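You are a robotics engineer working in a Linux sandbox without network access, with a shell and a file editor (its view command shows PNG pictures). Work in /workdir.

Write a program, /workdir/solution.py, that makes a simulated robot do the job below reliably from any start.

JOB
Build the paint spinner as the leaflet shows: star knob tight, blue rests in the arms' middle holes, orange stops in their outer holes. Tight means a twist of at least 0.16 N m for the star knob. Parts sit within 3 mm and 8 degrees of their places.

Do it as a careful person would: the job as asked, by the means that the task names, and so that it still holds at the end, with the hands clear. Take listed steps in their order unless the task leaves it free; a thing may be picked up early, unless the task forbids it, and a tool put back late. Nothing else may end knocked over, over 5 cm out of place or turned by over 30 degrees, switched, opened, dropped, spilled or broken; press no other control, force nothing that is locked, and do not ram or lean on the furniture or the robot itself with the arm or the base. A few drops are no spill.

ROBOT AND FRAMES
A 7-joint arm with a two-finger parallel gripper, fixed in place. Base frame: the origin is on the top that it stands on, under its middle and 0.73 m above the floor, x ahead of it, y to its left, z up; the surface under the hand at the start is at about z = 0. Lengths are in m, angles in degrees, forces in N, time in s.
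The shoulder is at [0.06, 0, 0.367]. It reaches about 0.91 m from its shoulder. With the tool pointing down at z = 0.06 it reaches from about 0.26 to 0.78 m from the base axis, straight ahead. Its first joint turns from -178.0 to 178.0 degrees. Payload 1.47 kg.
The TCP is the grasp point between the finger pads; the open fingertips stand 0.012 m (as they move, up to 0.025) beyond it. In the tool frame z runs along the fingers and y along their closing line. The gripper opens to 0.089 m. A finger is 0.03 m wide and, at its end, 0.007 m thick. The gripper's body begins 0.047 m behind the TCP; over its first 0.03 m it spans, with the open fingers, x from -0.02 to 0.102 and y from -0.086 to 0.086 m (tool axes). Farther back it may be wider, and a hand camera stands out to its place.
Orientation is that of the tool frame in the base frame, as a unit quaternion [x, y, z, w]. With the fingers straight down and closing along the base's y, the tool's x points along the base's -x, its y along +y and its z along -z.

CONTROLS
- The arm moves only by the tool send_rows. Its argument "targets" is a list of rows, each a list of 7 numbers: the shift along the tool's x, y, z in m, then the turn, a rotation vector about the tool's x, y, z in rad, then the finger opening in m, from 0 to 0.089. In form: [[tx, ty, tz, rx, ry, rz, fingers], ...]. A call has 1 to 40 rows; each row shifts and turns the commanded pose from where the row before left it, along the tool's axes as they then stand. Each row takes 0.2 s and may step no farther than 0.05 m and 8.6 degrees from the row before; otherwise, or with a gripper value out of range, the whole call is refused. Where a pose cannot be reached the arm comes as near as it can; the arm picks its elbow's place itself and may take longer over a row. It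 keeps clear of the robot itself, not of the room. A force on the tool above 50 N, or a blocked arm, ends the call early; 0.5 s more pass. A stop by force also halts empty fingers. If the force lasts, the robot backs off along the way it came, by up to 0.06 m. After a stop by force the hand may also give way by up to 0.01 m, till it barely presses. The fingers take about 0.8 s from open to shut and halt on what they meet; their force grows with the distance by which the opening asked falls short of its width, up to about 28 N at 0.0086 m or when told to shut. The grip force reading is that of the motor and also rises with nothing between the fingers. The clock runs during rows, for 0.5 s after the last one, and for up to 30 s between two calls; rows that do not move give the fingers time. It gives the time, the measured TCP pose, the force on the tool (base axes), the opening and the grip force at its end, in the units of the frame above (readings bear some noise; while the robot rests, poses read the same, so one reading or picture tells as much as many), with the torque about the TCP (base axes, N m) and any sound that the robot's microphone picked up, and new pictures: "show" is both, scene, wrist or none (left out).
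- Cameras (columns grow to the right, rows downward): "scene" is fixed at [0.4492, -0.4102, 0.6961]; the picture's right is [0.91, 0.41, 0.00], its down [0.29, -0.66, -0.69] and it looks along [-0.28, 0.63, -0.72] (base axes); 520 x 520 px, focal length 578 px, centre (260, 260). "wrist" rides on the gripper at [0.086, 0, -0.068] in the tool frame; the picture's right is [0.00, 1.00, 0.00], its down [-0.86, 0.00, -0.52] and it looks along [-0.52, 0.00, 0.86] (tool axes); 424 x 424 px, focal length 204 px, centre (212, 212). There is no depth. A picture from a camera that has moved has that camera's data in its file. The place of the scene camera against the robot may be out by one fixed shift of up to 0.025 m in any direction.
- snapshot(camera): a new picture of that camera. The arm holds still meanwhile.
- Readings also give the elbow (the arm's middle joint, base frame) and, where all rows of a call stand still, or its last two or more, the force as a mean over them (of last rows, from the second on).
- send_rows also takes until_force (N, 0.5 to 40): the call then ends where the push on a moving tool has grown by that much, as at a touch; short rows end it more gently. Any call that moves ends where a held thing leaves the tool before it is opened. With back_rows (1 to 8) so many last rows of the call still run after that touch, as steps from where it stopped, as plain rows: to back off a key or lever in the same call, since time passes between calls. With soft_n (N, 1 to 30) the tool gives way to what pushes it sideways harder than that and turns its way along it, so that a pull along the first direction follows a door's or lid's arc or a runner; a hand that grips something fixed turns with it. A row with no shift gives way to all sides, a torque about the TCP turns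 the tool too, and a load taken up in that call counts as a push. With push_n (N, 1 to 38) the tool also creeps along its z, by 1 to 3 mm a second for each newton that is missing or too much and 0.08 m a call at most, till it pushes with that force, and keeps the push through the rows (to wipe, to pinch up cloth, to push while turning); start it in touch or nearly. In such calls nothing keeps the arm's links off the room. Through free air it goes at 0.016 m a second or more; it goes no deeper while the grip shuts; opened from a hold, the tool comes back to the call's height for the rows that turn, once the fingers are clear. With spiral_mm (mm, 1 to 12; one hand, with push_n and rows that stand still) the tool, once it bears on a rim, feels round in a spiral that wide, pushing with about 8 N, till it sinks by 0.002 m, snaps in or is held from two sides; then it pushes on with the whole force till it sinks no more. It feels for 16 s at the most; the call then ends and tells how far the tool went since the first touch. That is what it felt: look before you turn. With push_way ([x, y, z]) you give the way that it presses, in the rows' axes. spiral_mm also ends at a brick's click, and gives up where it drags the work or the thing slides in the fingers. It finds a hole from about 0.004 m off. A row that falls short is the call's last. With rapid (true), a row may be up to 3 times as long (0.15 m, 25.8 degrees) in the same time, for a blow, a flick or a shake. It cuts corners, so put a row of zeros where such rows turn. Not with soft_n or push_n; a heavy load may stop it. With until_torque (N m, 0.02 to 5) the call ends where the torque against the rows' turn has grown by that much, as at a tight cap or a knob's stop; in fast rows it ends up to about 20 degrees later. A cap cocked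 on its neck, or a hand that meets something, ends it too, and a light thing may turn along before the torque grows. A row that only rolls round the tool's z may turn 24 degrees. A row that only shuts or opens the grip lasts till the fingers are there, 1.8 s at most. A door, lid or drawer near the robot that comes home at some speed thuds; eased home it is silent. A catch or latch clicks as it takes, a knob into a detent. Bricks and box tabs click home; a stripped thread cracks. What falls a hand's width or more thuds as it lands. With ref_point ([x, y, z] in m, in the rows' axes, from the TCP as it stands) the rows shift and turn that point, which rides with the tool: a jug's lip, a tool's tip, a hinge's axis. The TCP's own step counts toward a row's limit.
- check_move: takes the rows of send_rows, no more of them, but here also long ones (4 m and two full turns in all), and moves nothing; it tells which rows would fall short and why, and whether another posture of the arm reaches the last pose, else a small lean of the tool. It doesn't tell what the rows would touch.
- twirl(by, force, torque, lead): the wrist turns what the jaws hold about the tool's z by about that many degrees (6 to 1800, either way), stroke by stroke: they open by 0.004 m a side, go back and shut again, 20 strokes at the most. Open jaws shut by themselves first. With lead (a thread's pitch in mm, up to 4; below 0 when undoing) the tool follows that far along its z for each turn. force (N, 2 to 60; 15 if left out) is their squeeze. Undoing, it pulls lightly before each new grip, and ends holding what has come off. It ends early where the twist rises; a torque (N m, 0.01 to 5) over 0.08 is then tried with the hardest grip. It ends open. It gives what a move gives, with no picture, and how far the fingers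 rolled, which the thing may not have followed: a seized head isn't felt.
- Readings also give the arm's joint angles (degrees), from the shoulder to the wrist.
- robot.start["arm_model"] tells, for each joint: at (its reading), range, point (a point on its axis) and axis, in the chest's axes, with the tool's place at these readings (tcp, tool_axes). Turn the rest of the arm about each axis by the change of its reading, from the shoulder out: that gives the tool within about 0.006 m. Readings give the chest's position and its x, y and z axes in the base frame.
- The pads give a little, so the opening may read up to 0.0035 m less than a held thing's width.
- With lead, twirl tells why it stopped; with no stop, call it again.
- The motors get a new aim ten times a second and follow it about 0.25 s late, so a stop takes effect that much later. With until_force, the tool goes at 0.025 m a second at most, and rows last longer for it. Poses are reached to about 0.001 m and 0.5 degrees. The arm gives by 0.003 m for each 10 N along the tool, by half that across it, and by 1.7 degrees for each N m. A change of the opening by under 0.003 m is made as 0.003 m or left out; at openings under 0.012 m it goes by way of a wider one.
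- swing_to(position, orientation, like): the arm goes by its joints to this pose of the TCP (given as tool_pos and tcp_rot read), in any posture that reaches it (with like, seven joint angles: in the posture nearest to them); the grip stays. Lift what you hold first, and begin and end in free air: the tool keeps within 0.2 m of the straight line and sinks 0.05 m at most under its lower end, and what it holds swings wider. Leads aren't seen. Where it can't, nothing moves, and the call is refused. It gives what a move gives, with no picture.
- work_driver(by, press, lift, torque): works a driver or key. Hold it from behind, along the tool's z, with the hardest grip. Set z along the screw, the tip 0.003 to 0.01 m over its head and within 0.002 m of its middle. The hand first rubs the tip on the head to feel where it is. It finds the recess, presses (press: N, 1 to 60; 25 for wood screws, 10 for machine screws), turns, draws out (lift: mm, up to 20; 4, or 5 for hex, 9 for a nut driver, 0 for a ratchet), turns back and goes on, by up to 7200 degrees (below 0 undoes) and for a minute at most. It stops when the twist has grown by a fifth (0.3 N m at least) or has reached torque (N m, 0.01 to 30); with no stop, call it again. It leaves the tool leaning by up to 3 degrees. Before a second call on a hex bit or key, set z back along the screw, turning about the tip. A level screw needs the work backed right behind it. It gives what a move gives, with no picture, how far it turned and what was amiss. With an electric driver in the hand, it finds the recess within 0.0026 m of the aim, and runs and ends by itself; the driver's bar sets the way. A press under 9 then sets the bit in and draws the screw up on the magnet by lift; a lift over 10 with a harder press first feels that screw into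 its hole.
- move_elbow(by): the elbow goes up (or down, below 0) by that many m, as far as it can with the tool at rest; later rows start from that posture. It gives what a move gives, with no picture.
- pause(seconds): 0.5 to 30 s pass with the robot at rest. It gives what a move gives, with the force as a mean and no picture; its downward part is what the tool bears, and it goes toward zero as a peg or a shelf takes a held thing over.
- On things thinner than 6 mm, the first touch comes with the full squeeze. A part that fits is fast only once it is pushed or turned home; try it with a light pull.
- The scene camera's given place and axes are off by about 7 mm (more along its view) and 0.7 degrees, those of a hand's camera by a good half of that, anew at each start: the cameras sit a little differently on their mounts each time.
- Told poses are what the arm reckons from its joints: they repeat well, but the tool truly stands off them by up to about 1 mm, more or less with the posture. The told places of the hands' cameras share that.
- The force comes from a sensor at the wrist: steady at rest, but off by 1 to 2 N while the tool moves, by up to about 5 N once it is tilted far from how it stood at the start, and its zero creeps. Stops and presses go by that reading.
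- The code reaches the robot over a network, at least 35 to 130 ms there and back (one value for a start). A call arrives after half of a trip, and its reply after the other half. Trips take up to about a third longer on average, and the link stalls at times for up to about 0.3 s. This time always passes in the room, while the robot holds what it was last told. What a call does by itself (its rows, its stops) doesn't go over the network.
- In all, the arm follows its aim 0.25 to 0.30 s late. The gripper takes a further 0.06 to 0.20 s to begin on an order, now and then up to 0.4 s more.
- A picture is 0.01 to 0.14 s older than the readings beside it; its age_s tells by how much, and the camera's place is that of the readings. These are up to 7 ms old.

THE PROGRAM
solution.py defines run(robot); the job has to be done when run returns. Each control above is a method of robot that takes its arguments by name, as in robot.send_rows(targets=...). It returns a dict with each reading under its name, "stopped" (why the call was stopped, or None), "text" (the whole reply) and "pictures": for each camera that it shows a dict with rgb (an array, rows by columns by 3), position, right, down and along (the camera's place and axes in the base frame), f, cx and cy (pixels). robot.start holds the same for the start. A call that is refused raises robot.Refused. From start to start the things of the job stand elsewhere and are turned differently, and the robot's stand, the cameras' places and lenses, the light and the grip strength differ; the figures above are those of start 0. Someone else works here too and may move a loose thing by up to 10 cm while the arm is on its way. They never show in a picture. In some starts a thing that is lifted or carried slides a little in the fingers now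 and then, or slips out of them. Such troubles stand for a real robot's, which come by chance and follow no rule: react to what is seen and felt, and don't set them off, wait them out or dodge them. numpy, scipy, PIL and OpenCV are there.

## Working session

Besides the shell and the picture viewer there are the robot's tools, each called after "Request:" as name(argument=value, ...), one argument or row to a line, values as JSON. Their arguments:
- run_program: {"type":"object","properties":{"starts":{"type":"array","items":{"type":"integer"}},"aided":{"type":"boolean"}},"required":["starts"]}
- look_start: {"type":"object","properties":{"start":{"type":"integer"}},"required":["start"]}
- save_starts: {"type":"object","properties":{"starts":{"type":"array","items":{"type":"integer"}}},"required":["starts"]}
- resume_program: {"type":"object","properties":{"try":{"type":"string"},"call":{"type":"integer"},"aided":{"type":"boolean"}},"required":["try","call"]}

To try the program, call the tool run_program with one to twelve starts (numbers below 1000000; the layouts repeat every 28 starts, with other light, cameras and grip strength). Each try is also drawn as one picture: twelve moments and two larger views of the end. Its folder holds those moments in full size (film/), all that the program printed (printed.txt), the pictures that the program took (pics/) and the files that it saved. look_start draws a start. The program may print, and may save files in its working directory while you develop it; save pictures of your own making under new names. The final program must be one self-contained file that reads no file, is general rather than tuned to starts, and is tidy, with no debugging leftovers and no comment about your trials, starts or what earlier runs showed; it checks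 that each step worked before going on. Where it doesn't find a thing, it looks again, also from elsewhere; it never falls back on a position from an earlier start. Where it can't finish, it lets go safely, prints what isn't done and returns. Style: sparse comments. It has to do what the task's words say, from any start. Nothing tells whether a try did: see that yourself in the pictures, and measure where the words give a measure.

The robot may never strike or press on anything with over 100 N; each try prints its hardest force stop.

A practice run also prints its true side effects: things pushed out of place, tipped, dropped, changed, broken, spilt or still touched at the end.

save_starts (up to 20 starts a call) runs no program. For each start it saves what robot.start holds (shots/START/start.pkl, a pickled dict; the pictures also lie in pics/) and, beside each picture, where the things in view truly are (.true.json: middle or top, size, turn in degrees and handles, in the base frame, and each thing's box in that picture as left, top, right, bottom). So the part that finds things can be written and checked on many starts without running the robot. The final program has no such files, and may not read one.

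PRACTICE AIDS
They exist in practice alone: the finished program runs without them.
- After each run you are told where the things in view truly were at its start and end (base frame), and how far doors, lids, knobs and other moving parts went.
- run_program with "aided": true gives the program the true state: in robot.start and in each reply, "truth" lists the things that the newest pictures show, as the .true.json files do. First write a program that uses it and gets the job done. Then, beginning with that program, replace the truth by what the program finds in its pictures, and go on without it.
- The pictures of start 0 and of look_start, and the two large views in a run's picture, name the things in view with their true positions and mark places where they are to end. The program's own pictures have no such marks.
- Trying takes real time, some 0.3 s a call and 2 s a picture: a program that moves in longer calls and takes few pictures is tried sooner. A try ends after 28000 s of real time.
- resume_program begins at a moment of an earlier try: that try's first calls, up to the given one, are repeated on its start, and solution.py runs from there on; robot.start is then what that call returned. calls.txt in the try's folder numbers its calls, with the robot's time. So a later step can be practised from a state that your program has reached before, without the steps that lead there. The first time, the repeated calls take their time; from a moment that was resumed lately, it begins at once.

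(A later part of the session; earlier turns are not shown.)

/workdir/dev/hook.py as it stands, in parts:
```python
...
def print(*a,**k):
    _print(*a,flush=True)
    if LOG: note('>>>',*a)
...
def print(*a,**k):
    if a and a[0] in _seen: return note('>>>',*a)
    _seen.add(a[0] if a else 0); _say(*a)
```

```bash
cd /workdir && sed -n 268,392p src/h_build.py
```

```text
            raise Trouble(f"no way to take the {thing.shape.name}")
        costs, pick = ways[(thing.cornered - 1) // 2 % len(ways)]
        self.pick(thing, pick, lambda: cheapest(costs, pick))
        self.put_down(groups)

    def turn_over(self, thing):
        """Stands an arm on one end and lays it down on its other face; it pivots between the pads."""
        spots = np.array([T for spot in self.free_spots(thing) for T in spot @ SPINS[::12]]).reshape(-1, 4, 4)
        turned = spin(X, np.pi * self.notch_down()) @ pose(-ARM.middle)
        places, room = spots @ pose((-0.105, 0, 0.003), -Y * rad(70)) @ pose(X * ARM_REACH) @ turned, self.room(thing)

        def choose(grips, costs, stand, *pick):
            while len(spots) and (grip := cheapest(costs, stand, *pick)) is not None:
                i = stand.best(grip)
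                q, reached = postures(laying_down(stand.tools[i], grips[grip], spots[i[0]]), stand.q[i])
                if reached.all() and self.arm.gaps(q[:-1], WIDTH[ARM], np.zeros((0, 4)), room).min() > 0.004:
                    return grip
                stand.cost[i] = np.inf
            return None

        grips, costs = end_holds()
        pick, stand = self.pick_access(thing, grips), Access(WIDTH[ARM], places, grips, room, 0.03, steep=-0.4)
        if choose(grips, costs, stand, pick) is None:
            groups = self.resting_places(thing)
            for poses, _ in groups:
                same_face = poses[0, 2, 2] * thing.T[2, 2] > 0.7
                if same_face and choose(grips, costs, stand, Access(WIDTH[ARM], poses, grips, room, 0.02)) is not None:
                    return self.bring_out(thing, [(other, 10 * (other is not poses)) for other, _ in groups])
            raise Trouble("no room to turn the arm over")
        self.pick(thing, pick, lambda: choose(grips, costs, stand, pick))
        stand = Access(WIDTH[ARM], places, self.grip[None], room, 0.03, steep=-0.4)
        i = self.approach(stand, lambda: choose([self.grip], 0, stand))
        if i is None or not self.arm.feel(shifted(stand.tools[i], -Z * 0.015), 0.002, 2):
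            raise Trouble("no way to stand the arm on its end")
        self.arm.send(self.arm.rows_through(laying_down(self.arm.T, self.grip, spots[i[0]])), until_force=15)
        laid = spots[i[0]] @ pose((-END_GRIP, 0, ARM.middle[2])) @ turned
        stray = (held_end(self.arm.T @ self.grip) - spots[i[0], :3, 3]) * (1, 1, 0)
        self.grip = inverse(self.arm.T) @ shifted(laid, stray)
        self.release(0.025)

    def fetch(self, thing):
        """Picks a part up with a grip in which it can be mounted."""
        grips, costs = holds_on(thing.shape)
        for attempt in range(5):
            self.locate(thing)
            pick, seat = self.pick_access(thing, grips), self.seat_access(thing, grips)
            if cheapest(costs, pick) is None:
                self.bring_out(thing, self.resting_places(thing))
            elif thing.shape is ARM and (thing.T[2, 2] < 0) != self.notch_down():
                self.turn_over(thing)
            elif cheapest(costs, pick, seat) is None or not (attempt or thing.tries % 4):
                self.regrasp(thing, grips, costs, pick, seat)
            else:
                self.pick(thing, pick, lambda: cheapest(costs, pick, seat))
                if thing.shape is not ARM or self.arm.opening < WIDTH[ARM] + 0.001:
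                    return
                self.put_down(self.resting_places(thing))  # it is caught by its edges
        raise Trouble(f"no grip serves to mount the {thing.shape.name}")

    def hover(self):
        """Brings the held part over a seat and measures both; returns the seat's number."""
        for _ in range(4):
            access = self.seat_access(self.held, self.grip[None], -0.0005)
            i = self.approach(access, lambda: cheapest(0, access))
            if i is None:
                break
            self.retreat = None
            if not self.arm.feel(access.above(i), 0.005, 5):
                view = self.view()
                self.measure_grip(view)
                if self.follow_spinner([view], 0.0015):
                    tool = self.seats(self.held.shape)[0][i[0]] @ inverse(self.grip)
                    if self.arm.miss(shifted(tool, Z * access.rise)) < 0.009:
                        return i[0]
                    continue
            self.arm.go(shifted(self.arm.T, Z * 0.04))
            self.measure_spinner()
        raise Trouble(f"no way to bring the {self.held.shape.name} to its seat")

    def height_over(self, seat):
        return (self.arm.T @ self.grip)[2, 3] - seat[2, 3]

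    def lower(self, seat, offset):
        """Lowers the held part onto a seat; tells whether it got there."""
        shape, arm = self.held.shape, self.arm
        tool, entry = shifted(seat, offset) @ inverse(self.grip), entry_of(shape) - SEAT[shape]
        self.retreat = shifted(tool, Z * (entry + 0.025))
        above = shifted(tool, Z * (entry + (0.007 if shape in PEG_HOLE else 0.004)))
        if arm.feel(above, 0.004, 4):
            return False
        arm.settle(above, 0.0003)
        if shape is KNOB:
            if arm.feel(tool, 0.001, 3) and entry - 0.003 < self.height_over(seat) < entry + 0.002:
                arm.send([[0, 0, 0, 0, 0, 0, arm.order]] * 5, push_n=8, spiral_mm=2, push_way=(-arm.T[2, :3]).tolist())
            return 0.003 < self.height_over(seat) < entry - 0.003
        if shape in PEG_HOLE:
            return self.sink_peg(seat, tool)
        touched = arm.feel(shifted(tool, Z * (entry - 0.016)), 0.0015, 3)
        if touched and self.height_over(seat) > entry - 0.005:
            return False
        for turn in rad([0, 0, 2, -4, 6, -8, 10, -12]):
            if touched:
                arm.robot.pause(seconds=0.5)
                give = np.clip(np.array(arm.reply["contact_force"]) * (1, 1, 0) * 2e-4, -0.001, 0.001)
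                about = pose(seat[:3, 3], Z * turn * (shape is ARM)) @ pose(-seat[:3, 3])
                arm.line(shifted(about @ arm.T, give + Z * 0.002))
            touched = arm.feel(shifted(arm.T, -Z * max(0, self.height_over(seat) - 0.004)), 0.003, 4) \
                or arm.feel(shifted(arm.T, -Z * (self.height_over(seat) + 0.001)), 0.0015, 3)
            if self.height_over(seat) < 0.003:
                return True
        return False

    def sink_peg(self, seat, tool):
        """A pin that only catches on its hole's wall or edge goes on when pushed again; one beside it does not."""
        for force in (2.5, 2.5, 7, 2.5):
            self.arm.feel(shifted(tool, -Z * 0.001), 0.0015, force)
            if self.height_over(seat) < 0.0025:
                return True
        return False

    def tighten(self):
        for _ in range(6):
            stopped = self.arm.twirl(720, torque=0.25)
            if stopped and "no room" not in stopped:
                return "rose to the torque" in stopped
```

```bash
cd /workdir && cat > solution.py <<'EOF'
def run(robot):
    print(robot.start["text"][:1500])
EOF
```

```text
(no output)
```

Request:
resume_program(
  try="061_start152",
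  call=56,
)

```text
start 152: the program ran to its end; ended at 118 s after 0 calls; force stops 1, the hardest at 50 N; side effects: none; picture: runs/062_start152/film.png
truly, at the start (base frame, m): spinner foot middle [0.226, 0.184, 0.043], turned -45.0 degrees; thrust bearing middle [0.022, 0.278, 0.013], turned -54.0 degrees; spinner hub middle [0.085, 0.328, 0.024], turned -54.0 degrees; spinner arm middle [0.02, 0.433, 0.015], turned 36.0 degrees; spinner arm middle [0.053, 0.388, 0.015], turned 36.0 degrees; blue canvas rest middle [0.317, -0.081, 0.017], turned 45.0 degrees; blue canvas rest middle [0.333, 0.024, 0.027], turned -38.0 degrees; blue canvas rest middle [0.431, -0.085, 0.011], turned 47.0 degrees; blue canvas rest middle [0.388, 0.135, 0.025], turned -50.0 degrees; orange canvas stop middle [0.343, -0.045, 0.034], turned -38.0 degrees; orange canvas stop middle [0.372, -0.007, 0.034], turned -38.0 degrees; orange canvas stop middle [0.402, 0.031, 0.034], turned -38.0 degrees; orange canvas stop middle [0.431, 0.069, 0.034], turned -38.0 degrees; star knob middle [0.173, 0.394, 0.02], turned -123.0 degrees; spinner leaflet middle [0.432, 0.423, 0.133], turned -44.0 degrees; spinner parts board middle [0.06, 0.378, 0.004], turned -54.0 degrees
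truly, at the end (base frame, m): spinner foot middle [0.185, 0.106, 0.043], turned -46.0 degrees; thrust bearing middle [0.022, 0.278, 0.013], turned -54.0 degrees; spinner hub middle [0.085, 0.328, 0.024], turned -54.0 degrees; spinner arm middle [0.02, 0.433, 0.015], turned 36.0 degrees; spinner arm middle [0.053, 0.388, 0.015], turned 36.0 degrees; blue canvas rest middle [0.317, -0.081, 0.017], turned 45.0 degrees; blue canvas rest middle [0.388, 0.135, 0.025], turned -50.0 degrees; orange canvas stop middle [0.431, 0.069, 0.034], turned -38.0 degrees; star knob middle [0.173, 0.394, 0.02], turned -123.0 degrees; peg board middle [0.367, 0.028, 0.011], turned -38.0 degrees; spinner parts board middle [0.06, 0.378, 0.004], turned -54.0 degrees; spinner leaflet middle [0.432, 0.423, 0.133], turned -44.0 degrees; red tea towel middle [0.56, -0.097, 0.018], its own corners [[0.561, -0.046, 0.001], [0.475, -0.084, 0.024], [0.479, -0.14, 0.003], [0.655, -0.185, 0.001]], 33% lying open
time_s: 117.8
tool_pos: [0.1929, 0.1019, 0.0663]
tcp_rot: [0.932, -0.254, -0.25, -0.066]
contact_force: [-0.7, -2.3, 2.2]
mean force: [-1.05, -2.52, 2.2]
ft_torque: [0.2, -0.22, -0.15]
width: 0.0304
grip_force: 0.0
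joint angles: [21.6, 6.2, -1.4, 168.9, 44.5, 33.3, 7.2]
elbow: [0.138, 0.03, 0.6531]
joints allow a turn about the tool's z of: [170.0, -180.0]
chest position: [-0.0, -0.0002, 0.367]
chest axes: [[1.0, 0.0, 0.0], [0.0, 1.0, 0.0], [0.0, 0.0, 1.0]]
stops so far: 1, the hardest at 50 N
```

```bash
cd /workdir && cp solution_061.py solution.py && ls runs | tail -2 && cat runs/$(ls runs | tail -1)/printed.txt
```

```text
061_start155
062_start152
time_s: 117.8
tool_pos: [0.1929, 0.1019, 0.0663]
tcp_rot: [0.932, -0.254, -0.25, -0.066]
contact_force: [-0.7, -2.3, 2.2]
mean force: [-1.05, -2.52, 2.2]
ft_torque: [0.2, -0.22, -0.15]
width: 0.0304
grip_force: 0.0
joint angles: [21.6, 6.2, -1.4, 168.9, 44.5, 33.3, 7.2]
elbow: [0.138, 0.03, 0.6531]
joints allow a turn about the tool's z of: [170.0, -180.0]
chest position: [-0.0, -0.0002, 0.367]
chest axes: [[1.0, 0.0, 0.0], [0.0, 1.0, 0.0], [0.0, 0.0, 1.0]]
stops so far: 1, the hardest at 50 N
```

```bash
cd /workdir && cat > solution.py <<'EOF'
def run(robot):
    print(robot.start["text"][:900])
EOF
```

```text
(no output)
```

Request:
resume_program(
  try="061_start152",
  call=55,
)

```text
start 152: the program ran to its end; ended at 116 s after 0 calls; force stops 1, the hardest at 50 N; side effects: sp foot is still touched; picture: runs/063_start152/film.png
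truly, at the start (base frame, m): spinner foot middle [0.226, 0.184, 0.043], turned -45.0 degrees; thrust bearing middle [0.022, 0.278, 0.013], turned -54.0 degrees; spinner hub middle [0.085, 0.328, 0.024], turned -54.0 degrees; spinner arm middle [0.02, 0.433, 0.015], turned 36.0 degrees; spinner arm middle [0.053, 0.388, 0.015], turned 36.0 degrees; blue canvas rest middle [0.317, -0.081, 0.017], turned 45.0 degrees; blue canvas rest middle [0.333, 0.024, 0.027], turned -38.0 degrees; blue canvas rest middle [0.431, -0.085, 0.011], turned 47.0 degrees; blue canvas rest middle [0.388, 0.135, 0.025], turned -50.0 degrees; orange canvas stop middle [0.343, -0.045, 0.034], turned -38.0 degrees; orange canvas stop middle [0.372, -0.007, 0.034], turned -38.0 degrees; orange canvas stop middle [0.402, 0.031, 0.034], turned -38.0 degrees; orange canvas stop middle [0.431, 0.069, 0.034], turned -38.0 degrees; star knob middle [0.173, 0.394, 0.02], turned -123.0 degrees; spinner leaflet middle [0.432, 0.423, 0.133], turned -44.0 degrees; spinner parts board middle [0.06, 0.378, 0.004], turned -54.0 degrees
truly, at the end (base frame, m): spinner foot middle [0.185, 0.106, 0.043], turned -46.0 degrees; thrust bearing middle [0.022, 0.278, 0.013], turned -54.0 degrees; spinner hub middle [0.085, 0.328, 0.024], turned -54.0 degrees; spinner arm middle [0.02, 0.433, 0.015], turned 36.0 degrees; spinner arm middle [0.053, 0.388, 0.015], turned 36.0 degrees; blue canvas rest middle [0.317, -0.081, 0.017], turned 45.0 degrees; blue canvas rest middle [0.388, 0.135, 0.025], turned -50.0 degrees; orange canvas stop middle [0.431, 0.069, 0.034], turned -38.0 degrees; star knob middle [0.173, 0.394, 0.02], turned -123.0 degrees; peg board middle [0.367, 0.028, 0.011], turned -38.0 degrees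; spinner parts board middle [0.06, 0.378, 0.004], turned -54.0 degrees; spinner leaflet middle [0.432, 0.423, 0.133], turned -44.0 degrees; red tea towel middle [0.56, -0.097, 0.018], its own corners [[0.561, -0.046, 0.001], [0.475, -0.084, 0.024], [0.479, -0.14, 0.003], [0.655, -0.185, 0.001]], 33% lying open
time_s: 116.1
tool_pos: [0.1929, 0.1018, 0.0664]
tcp_rot: [0.932, -0.254, -0.25, -0.066]
contact_force: [-0.5, -5.3, -0.6]
ft_torque: [0.15, -0.32, -0.15]
width: 0.0116
grip_force: 28.1
joint angles: [21.6, 6.2, -1.4, 168.9, 44.5, 33.3, 7.2]
elbow: [0.138, 0.03, 0.653]
joints allow a turn about the tool's z of: [170.0, -180.0]
chest position: [-0.0, -0.0002, 0.367]
chest axes: [[1.0, 0.0, 0.0], [0.0, 1.0, 0.0], [0.0, 0.0, 1.0]]
stops so far: 1, the hardest at 50 N
stopped in row 4: the force on the tool passed its limit at 50 N (the readings are from after the stop); the commanded pose is now the measured one
```

Request:
resume_program(
  try="061_start152",
  call=54,
)

```text
start 152: the program ran to its end; ended at 115 s after 0 calls; force stops 0; side effects: sp foot is still touched; picture: runs/064_start152/film.png
truly, at the start (base frame, m): spinner foot middle [0.226, 0.184, 0.043], turned -45.0 degrees; thrust bearing middle [0.022, 0.278, 0.013], turned -54.0 degrees; spinner hub middle [0.085, 0.328, 0.024], turned -54.0 degrees; spinner arm middle [0.02, 0.433, 0.015], turned 36.0 degrees; spinner arm middle [0.053, 0.388, 0.015], turned 36.0 degrees; blue canvas rest middle [0.317, -0.081, 0.017], turned 45.0 degrees; blue canvas rest middle [0.333, 0.024, 0.027], turned -38.0 degrees; blue canvas rest middle [0.431, -0.085, 0.011], turned 47.0 degrees; blue canvas rest middle [0.388, 0.135, 0.025], turned -50.0 degrees; orange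 canvas stop middle [0.343, -0.045, 0.034], turned -38.0 degrees; orange canvas stop middle [0.372, -0.007, 0.034], turned -38.0 degrees; orange canvas stop middle [0.402, 0.031, 0.034], turned -38.0 degrees; orange canvas stop middle [0.431, 0.069, 0.034], turned -38.0 degrees; star knob middle [0.173, 0.394, 0.02], turned -123.0 degrees; spinner leaflet middle [0.432, 0.423, 0.133], turned -44.0 degrees; spinner parts board middle [0.06, 0.378, 0.004], turned -54.0 degrees
truly, at the end (base frame, m): spinner foot middle [0.183, 0.103, 0.043], turned -46.0 degrees; thrust bearing middle [0.022, 0.278, 0.013], turned -54.0 degrees; spinner hub middle [0.085, 0.328, 0.024], turned -54.0 degrees; spinner arm middle [0.02, 0.433, 0.015], turned 36.0 degrees; spinner arm middle [0.053, 0.388, 0.015], turned 36.0 degrees; blue canvas rest middle [0.317, -0.081, 0.017], turned 45.0 degrees; blue canvas rest middle [0.388, 0.135, 0.025], turned -50.0 degrees; orange canvas stop middle [0.402, 0.031, 0.034], turned -38.0 degrees; orange canvas stop middle [0.431, 0.069, 0.034], turned -38.0 degrees; star knob middle [0.173, 0.394, 0.02], turned -123.0 degrees; peg board middle [0.367, 0.028, 0.011], turned -38.0 degrees; spinner parts board middle [0.06, 0.378, 0.004], turned -54.0 degrees; spinner leaflet middle [0.432, 0.423, 0.133], turned -44.0 degrees; red tea towel middle [0.56, -0.097, 0.018], its own corners [[0.561, -0.046, 0.001], [0.475, -0.084, 0.024], [0.479, -0.14, 0.003], [0.655, -0.185, 0.001]], 33% lying open
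time_s: 114.8
tool_pos: [0.19, 0.0992, 0.0658]
tcp_rot: [0.932, -0.254, -0.251, -0.065]
contact_force: [-3.3, -1.6, -10.7]
mean force: [-1.42, -2.14, -10.84]
ft_torque: [0.12, -0.35, -0.15]
width: 0.0116
grip_force: 27.9
joint angles: [21.4, 6.1, -1.6, 169.4, 44.5, 33.2, 6.8]
elbow: [0.138, 0.029, 0.6531]
joints allow a turn about the tool's z of: [170.0, -180.0]
chest position: [-0.0, -0.0002, 0.367]
chest axes: [[1.0, 0.0, -0.0001], [0.0, 1.0, 0.0], [0.0001, 0.0, 1.0]]
```

Request:
resume_program(
  try="061_start152",
  call=53,
)

```text
start 152: the program ran to its end; ended at 113 s after 0 calls; force stops 0; side effects: sp foot is still touched; picture: runs/065_start152/film.png
truly, at the start (base frame, m): spinner foot middle [0.226, 0.184, 0.043], turned -45.0 degrees; thrust bearing middle [0.022, 0.278, 0.013], turned -54.0 degrees; spinner hub middle [0.085, 0.328, 0.024], turned -54.0 degrees; spinner arm middle [0.02, 0.433, 0.015], turned 36.0 degrees; spinner arm middle [0.053, 0.388, 0.015], turned 36.0 degrees; blue canvas rest middle [0.317, -0.081, 0.017], turned 45.0 degrees; blue canvas rest middle [0.333, 0.024, 0.027], turned -38.0 degrees; blue canvas rest middle [0.431, -0.085, 0.011], turned 47.0 degrees; blue canvas rest middle [0.388, 0.135, 0.025], turned -50.0 degrees; orange canvas stop middle [0.343, -0.045, 0.034], turned -38.0 degrees; orange canvas stop middle [0.372, -0.007, 0.034], turned -38.0 degrees; orange canvas stop middle [0.402, 0.031, 0.034], turned -38.0 degrees; orange canvas stop middle [0.431, 0.069, 0.034], turned -38.0 degrees; star knob middle [0.173, 0.394, 0.02], turned -123.0 degrees; spinner leaflet middle [0.432, 0.423, 0.133], turned -44.0 degrees; spinner parts board middle [0.06, 0.378,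 0.004], turned -54.0 degrees
truly, at the end (base frame, m): spinner foot middle [0.184, 0.103, 0.043], turned -48.0 degrees; thrust bearing middle [0.022, 0.278, 0.013], turned -54.0 degrees; spinner hub middle [0.085, 0.328, 0.024], turned -54.0 degrees; spinner arm middle [0.02, 0.433, 0.015], turned 36.0 degrees; spinner arm middle [0.053, 0.388, 0.015], turned 36.0 degrees; blue canvas rest middle [0.317, -0.081, 0.017], turned 45.0 degrees; blue canvas rest middle [0.388, 0.135, 0.025], turned -50.0 degrees; orange canvas stop middle [0.402, 0.031, 0.034], turned -38.0 degrees; orange canvas stop middle [0.431, 0.069, 0.034], turned -38.0 degrees; star knob middle [0.173, 0.394, 0.02], turned -123.0 degrees; peg board middle [0.367, 0.028, 0.011], turned -38.0 degrees; spinner parts board middle [0.06, 0.378, 0.004], turned -54.0 degrees; spinner leaflet middle [0.432, 0.423, 0.133], turned -44.0 degrees; red tea towel middle [0.56, -0.097, 0.018], its own corners [[0.561, -0.046, 0.001], [0.475, -0.084, 0.024], [0.479, -0.14, 0.003], [0.655, -0.185, 0.001]], 33% lying open
time_s: 113.4
tool_pos: [0.1913, 0.099, 0.0641]
tcp_rot: [0.931, -0.255, -0.252, -0.066]
contact_force: [-0.7, -2.1, 2.4]
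mean force: [-0.54, -2.06, 2.44]
ft_torque: [0.14, -0.26, -0.18]
width: 0.0116
grip_force: 27.9
joint angles: [21.3, 6.9, -1.6, 168.9, 44.8, 33.1, 6.2]
elbow: [0.142, 0.03, 0.6521]
joints allow a turn about the tool's z of: [170.0, -180.0]
chest position: [-0.0, -0.0002, 0.367]
chest axes: [[1.0, 0.0, 0.0], [0.0, 1.0, 0.0], [0.0, 0.0, 1.0]]
```

```bash
cd /workdir && cp solution_061.py solution.py && ls runs | tail -4
```

```text
062_start152
063_start152
064_start152
065_start152
```

View /workdir/runs/061_start152/film.png

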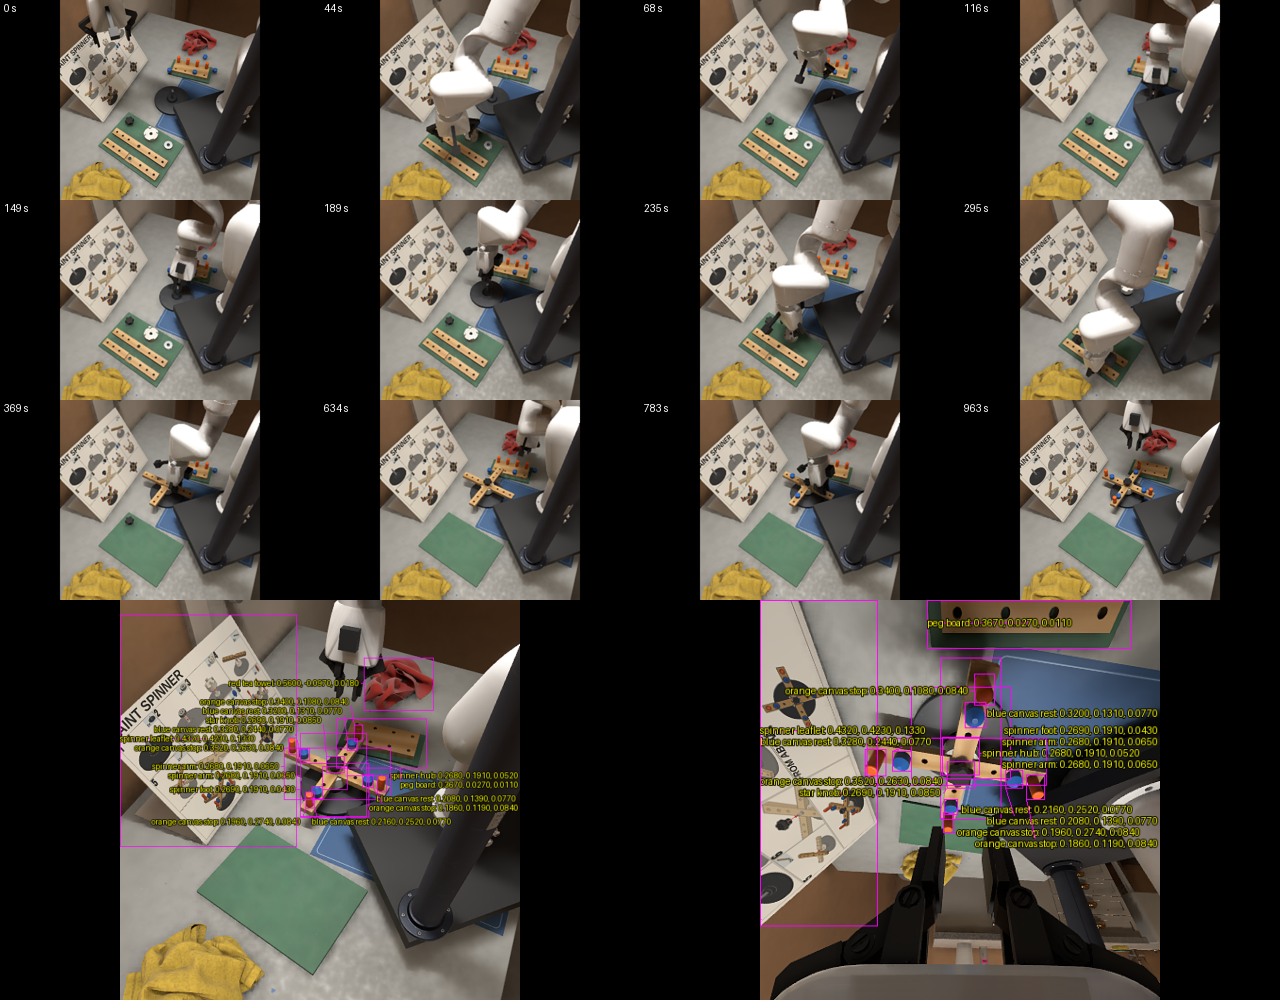

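```bash
cd /workdir && cat > solution.py <<'EOF'
def run(robot):
    print(robot.start["text"][:900])
EOF
```

```text
(no output)
```

Request:
resume_program(
  try="061_start149",
  call=379,
)

```text
start 149: the program ran to its end; ended at 709 s after 0 calls; force stops 0; side effects: sp stop0 on the floor; picture: runs/066_start149/film.png
truly, at the start (base frame, m): spinner foot middle [0.226, 0.184, 0.043], turned -45.0 degrees; thrust bearing middle [0.136, 0.351, 0.013], turned 7.0 degrees; spinner hub middle [0.093, 0.303, 0.024], turned -43.0 degrees; spinner arm middle [0.004, 0.436, 0.014], turned -129.0 degrees; spinner arm middle [0.051, 0.356, 0.015], turned 47.0 degrees; blue canvas rest middle [0.278, -0.059, 0.017], turned 1.0 degrees; blue canvas rest middle [0.325, 0.025, 0.027], turned -49.0 degrees; blue canvas rest middle [0.361, 0.057, 0.027], turned -49.0 degrees; blue canvas rest middle [0.397, 0.088, 0.027], turned -49.0 degrees; orange canvas stop middle [0.321, -0.044, 0.034], turned -49.0 degrees; orange canvas stop middle [0.357, -0.012, 0.034], turned -49.0 degrees; orange canvas stop middle [0.394, 0.019, 0.034], turned -49.0 degrees; orange canvas stop middle [0.44, 0.078, 0.032], turned -129.0 degrees; star knob middle [0.184, 0.398, 0.02], turned -133.0 degrees; red tea towel middle [0.56, -0.097, 0.019], its own corners [[0.561, -0.046, 0.001], [0.475, -0.085, 0.024], [0.479, -0.14, 0.003], [0.655, -0.185, 0.001]], 33% lying open; peg board middle [0.359, 0.022, 0.011], turned -49.0 degrees
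truly, at the end (base frame, m): spinner foot middle [0.257, 0.215, 0.043], turned -45.0 degrees; thrust bearing middle [0.257, 0.215, 0.031], turned -24.0 degrees; spinner hub middle [0.258, 0.215, 0.052], turned -120.0 degrees; spinner arm middle [0.258, 0.215, 0.065], turned 59.0 degrees; spinner arm middle [0.258, 0.215, 0.065], turned -30.0 degrees; blue canvas rest middle [0.299, 0.283, 0.077], turned 47.0 degrees; blue canvas rest middle [0.327, 0.176, 0.077], turned -67.0 degrees; blue canvas rest middle [0.189, 0.255, 0.077], turned 114.0 degrees; blue canvas rest middle [0.217, 0.147, 0.077], turned -2.0 degrees; orange canvas stop middle [0.304, -0.046, 0.037], turned -79.0 degrees; orange canvas stop middle [0.357, -0.012, 0.034], turned -49.0 degrees; orange canvas stop middle [0.393, 0.019, 0.034], turned -49.0 degrees; orange canvas stop middle [0.44, 0.078, 0.032], turned -129.0 degrees; star knob middle [0.257, 0.215, 0.085], turned -157.0 degrees; peg board middle [0.359, 0.022, 0.011], turned -49.0 degrees; red tea towel middle [0.56, -0.097, 0.019], its own corners [[0.561, -0.046, 0.001], [0.475, -0.085, 0.024], [0.479, -0.14, 0.003], [0.655, -0.185, 0.001]], 33% lying open
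time_s: 708.8
tool_pos: [0.3217, -0.0443, 0.1201]
tcp_rot: [0.997, -0.071, 0.0, 0.0]
contact_force: [-0.2, 0.8, 1.7]
ft_torque: [-0.09, -0.02, 0.02]
width: 0.0124
grip_force: 1.3
joint angles: [-9.6, -9.5, 0.0, 170.3, 0.2, 19.2, -1.6]
elbow: [0.0631, -0.0008, 0.665]
joints allow a turn about the tool's z of: [200.0, -220.0]
chest position: [0.0002, 0.0002, 0.3669]
chest axes: [[1.0, 0.0, 0.0], [0.0, 1.0, 0.0], [0.0, 0.0, 1.0]]
```

Request:
resume_program(
  try="061_start149",
  call=380,
)

```text
start 149: the program ran to its end; ended at 710 s after 0 calls; force stops 0; side effects: sp stop0 is still touched; picture: runs/067_start149/film.png
truly, at the start (base frame, m): spinner foot middle [0.226, 0.184, 0.043], turned -45.0 degrees; thrust bearing middle [0.136, 0.351, 0.013], turned 7.0 degrees; spinner hub middle [0.093, 0.303, 0.024], turned -43.0 degrees; spinner arm middle [0.004, 0.436, 0.014], turned -129.0 degrees; spinner arm middle [0.051, 0.356, 0.015], turned 47.0 degrees; blue canvas rest middle [0.278, -0.059, 0.017], turned 1.0 degrees; blue canvas rest middle [0.325, 0.025, 0.027], turned -49.0 degrees; blue canvas rest middle [0.361, 0.057, 0.027], turned -49.0 degrees; blue canvas rest middle [0.397, 0.088, 0.027], turned -49.0 degrees; orange canvas stop middle [0.321, -0.044, 0.034], turned -49.0 degrees; orange canvas stop middle [0.357, -0.012, 0.034], turned -49.0 degrees; orange canvas stop middle [0.394, 0.019, 0.034], turned -49.0 degrees; orange canvas stop middle [0.44, 0.078, 0.032], turned -129.0 degrees; star knob middle [0.184, 0.398, 0.02], turned -133.0 degrees; red tea towel middle [0.56, -0.097, 0.019], its own corners [[0.561, -0.046, 0.001], [0.475, -0.085, 0.024], [0.479, -0.14, 0.003], [0.655, -0.185, 0.001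]], 33% lying open; peg board middle [0.359, 0.022, 0.011], turned -49.0 degrees
truly, at the end (base frame, m): spinner foot middle [0.257, 0.215, 0.043], turned -45.0 degrees; spinner hub middle [0.258, 0.215, 0.052], turned -120.0 degrees; spinner arm middle [0.258, 0.215, 0.065], turned 59.0 degrees; spinner arm middle [0.258, 0.215, 0.065], turned -30.0 degrees; blue canvas rest middle [0.299, 0.283, 0.077], turned 47.0 degrees; blue canvas rest middle [0.327, 0.176, 0.077], turned -67.0 degrees; blue canvas rest middle [0.189, 0.255, 0.077], turned 114.0 degrees; blue canvas rest middle [0.217, 0.147, 0.077], turned -2.0 degrees; orange canvas stop middle [0.321, -0.044, 0.145], turned -49.0 degrees; orange canvas stop middle [0.357, -0.012, 0.034], turned -49.0 degrees; orange canvas stop middle [0.393, 0.019, 0.034], turned -49.0 degrees; orange canvas stop middle [0.44, 0.078, 0.032], turned -129.0 degrees; star knob middle [0.257, 0.215, 0.085], turned -157.0 degrees; peg board middle [0.359, 0.022, 0.011], turned -49.0 degrees; red tea towel middle [0.56, -0.097, 0.019], its own corners [[0.561, -0.046, 0.001], [0.475, -0.085, 0.024], [0.479, -0.14, 0.003], [0.655, -0.185, 0.001]], 33% lying open
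time_s: 710.0
tool_pos: [0.3213, -0.0443, 0.1703]
tcp_rot: [0.997, -0.071, 0.0, 0.0]
contact_force: [0.3, 0.6, 1.1]
ft_torque: [-0.06, 0.06, 0.02]
width: 0.016
grip_force: 27.7
joint angles: [-9.6, -23.3, 0.0, 169.1, 0.1, 34.1, -1.5]
elbow: [-0.0069, 0.0112, 0.657]
chest position: [0.0002, 0.0002, 0.3669]
chest axes: [[1.0, 0.0, 0.0], [0.0, 1.0, 0.0], [0.0, 0.0, 1.0]]
```

```bash
cd /workdir && cp solution_061.py solution.py && ls runs | tail -2
```

```text
066_start149
067_start149
```

View /workdir/runs/061_start149/film.png

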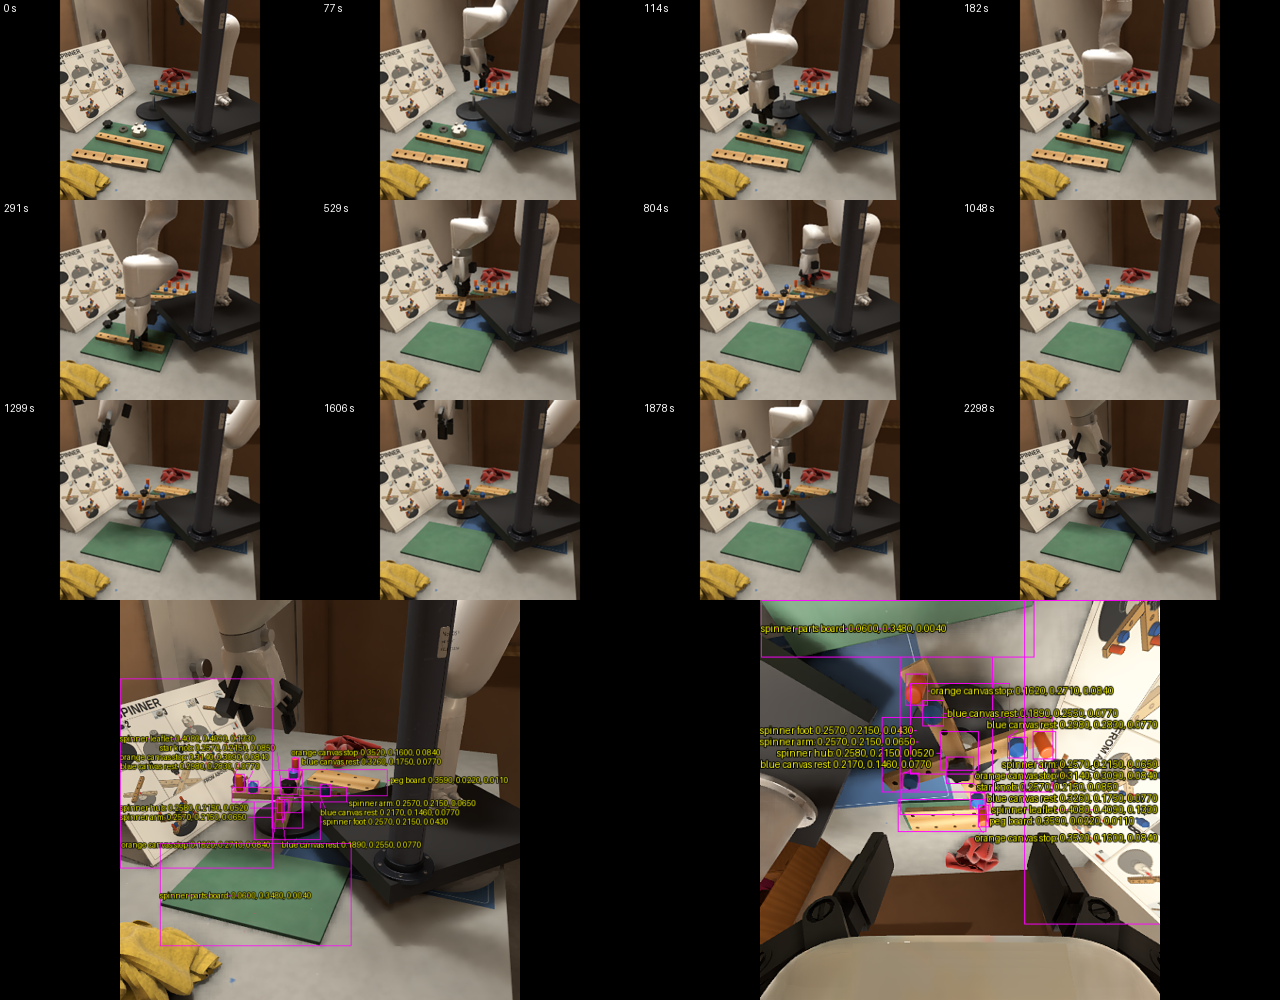

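```bash
cd /workdir && cmp solution.py solution_061.py && cat src/*.py | cmp - solution.py && echo "final build in place"
```

```text
final build in place
```

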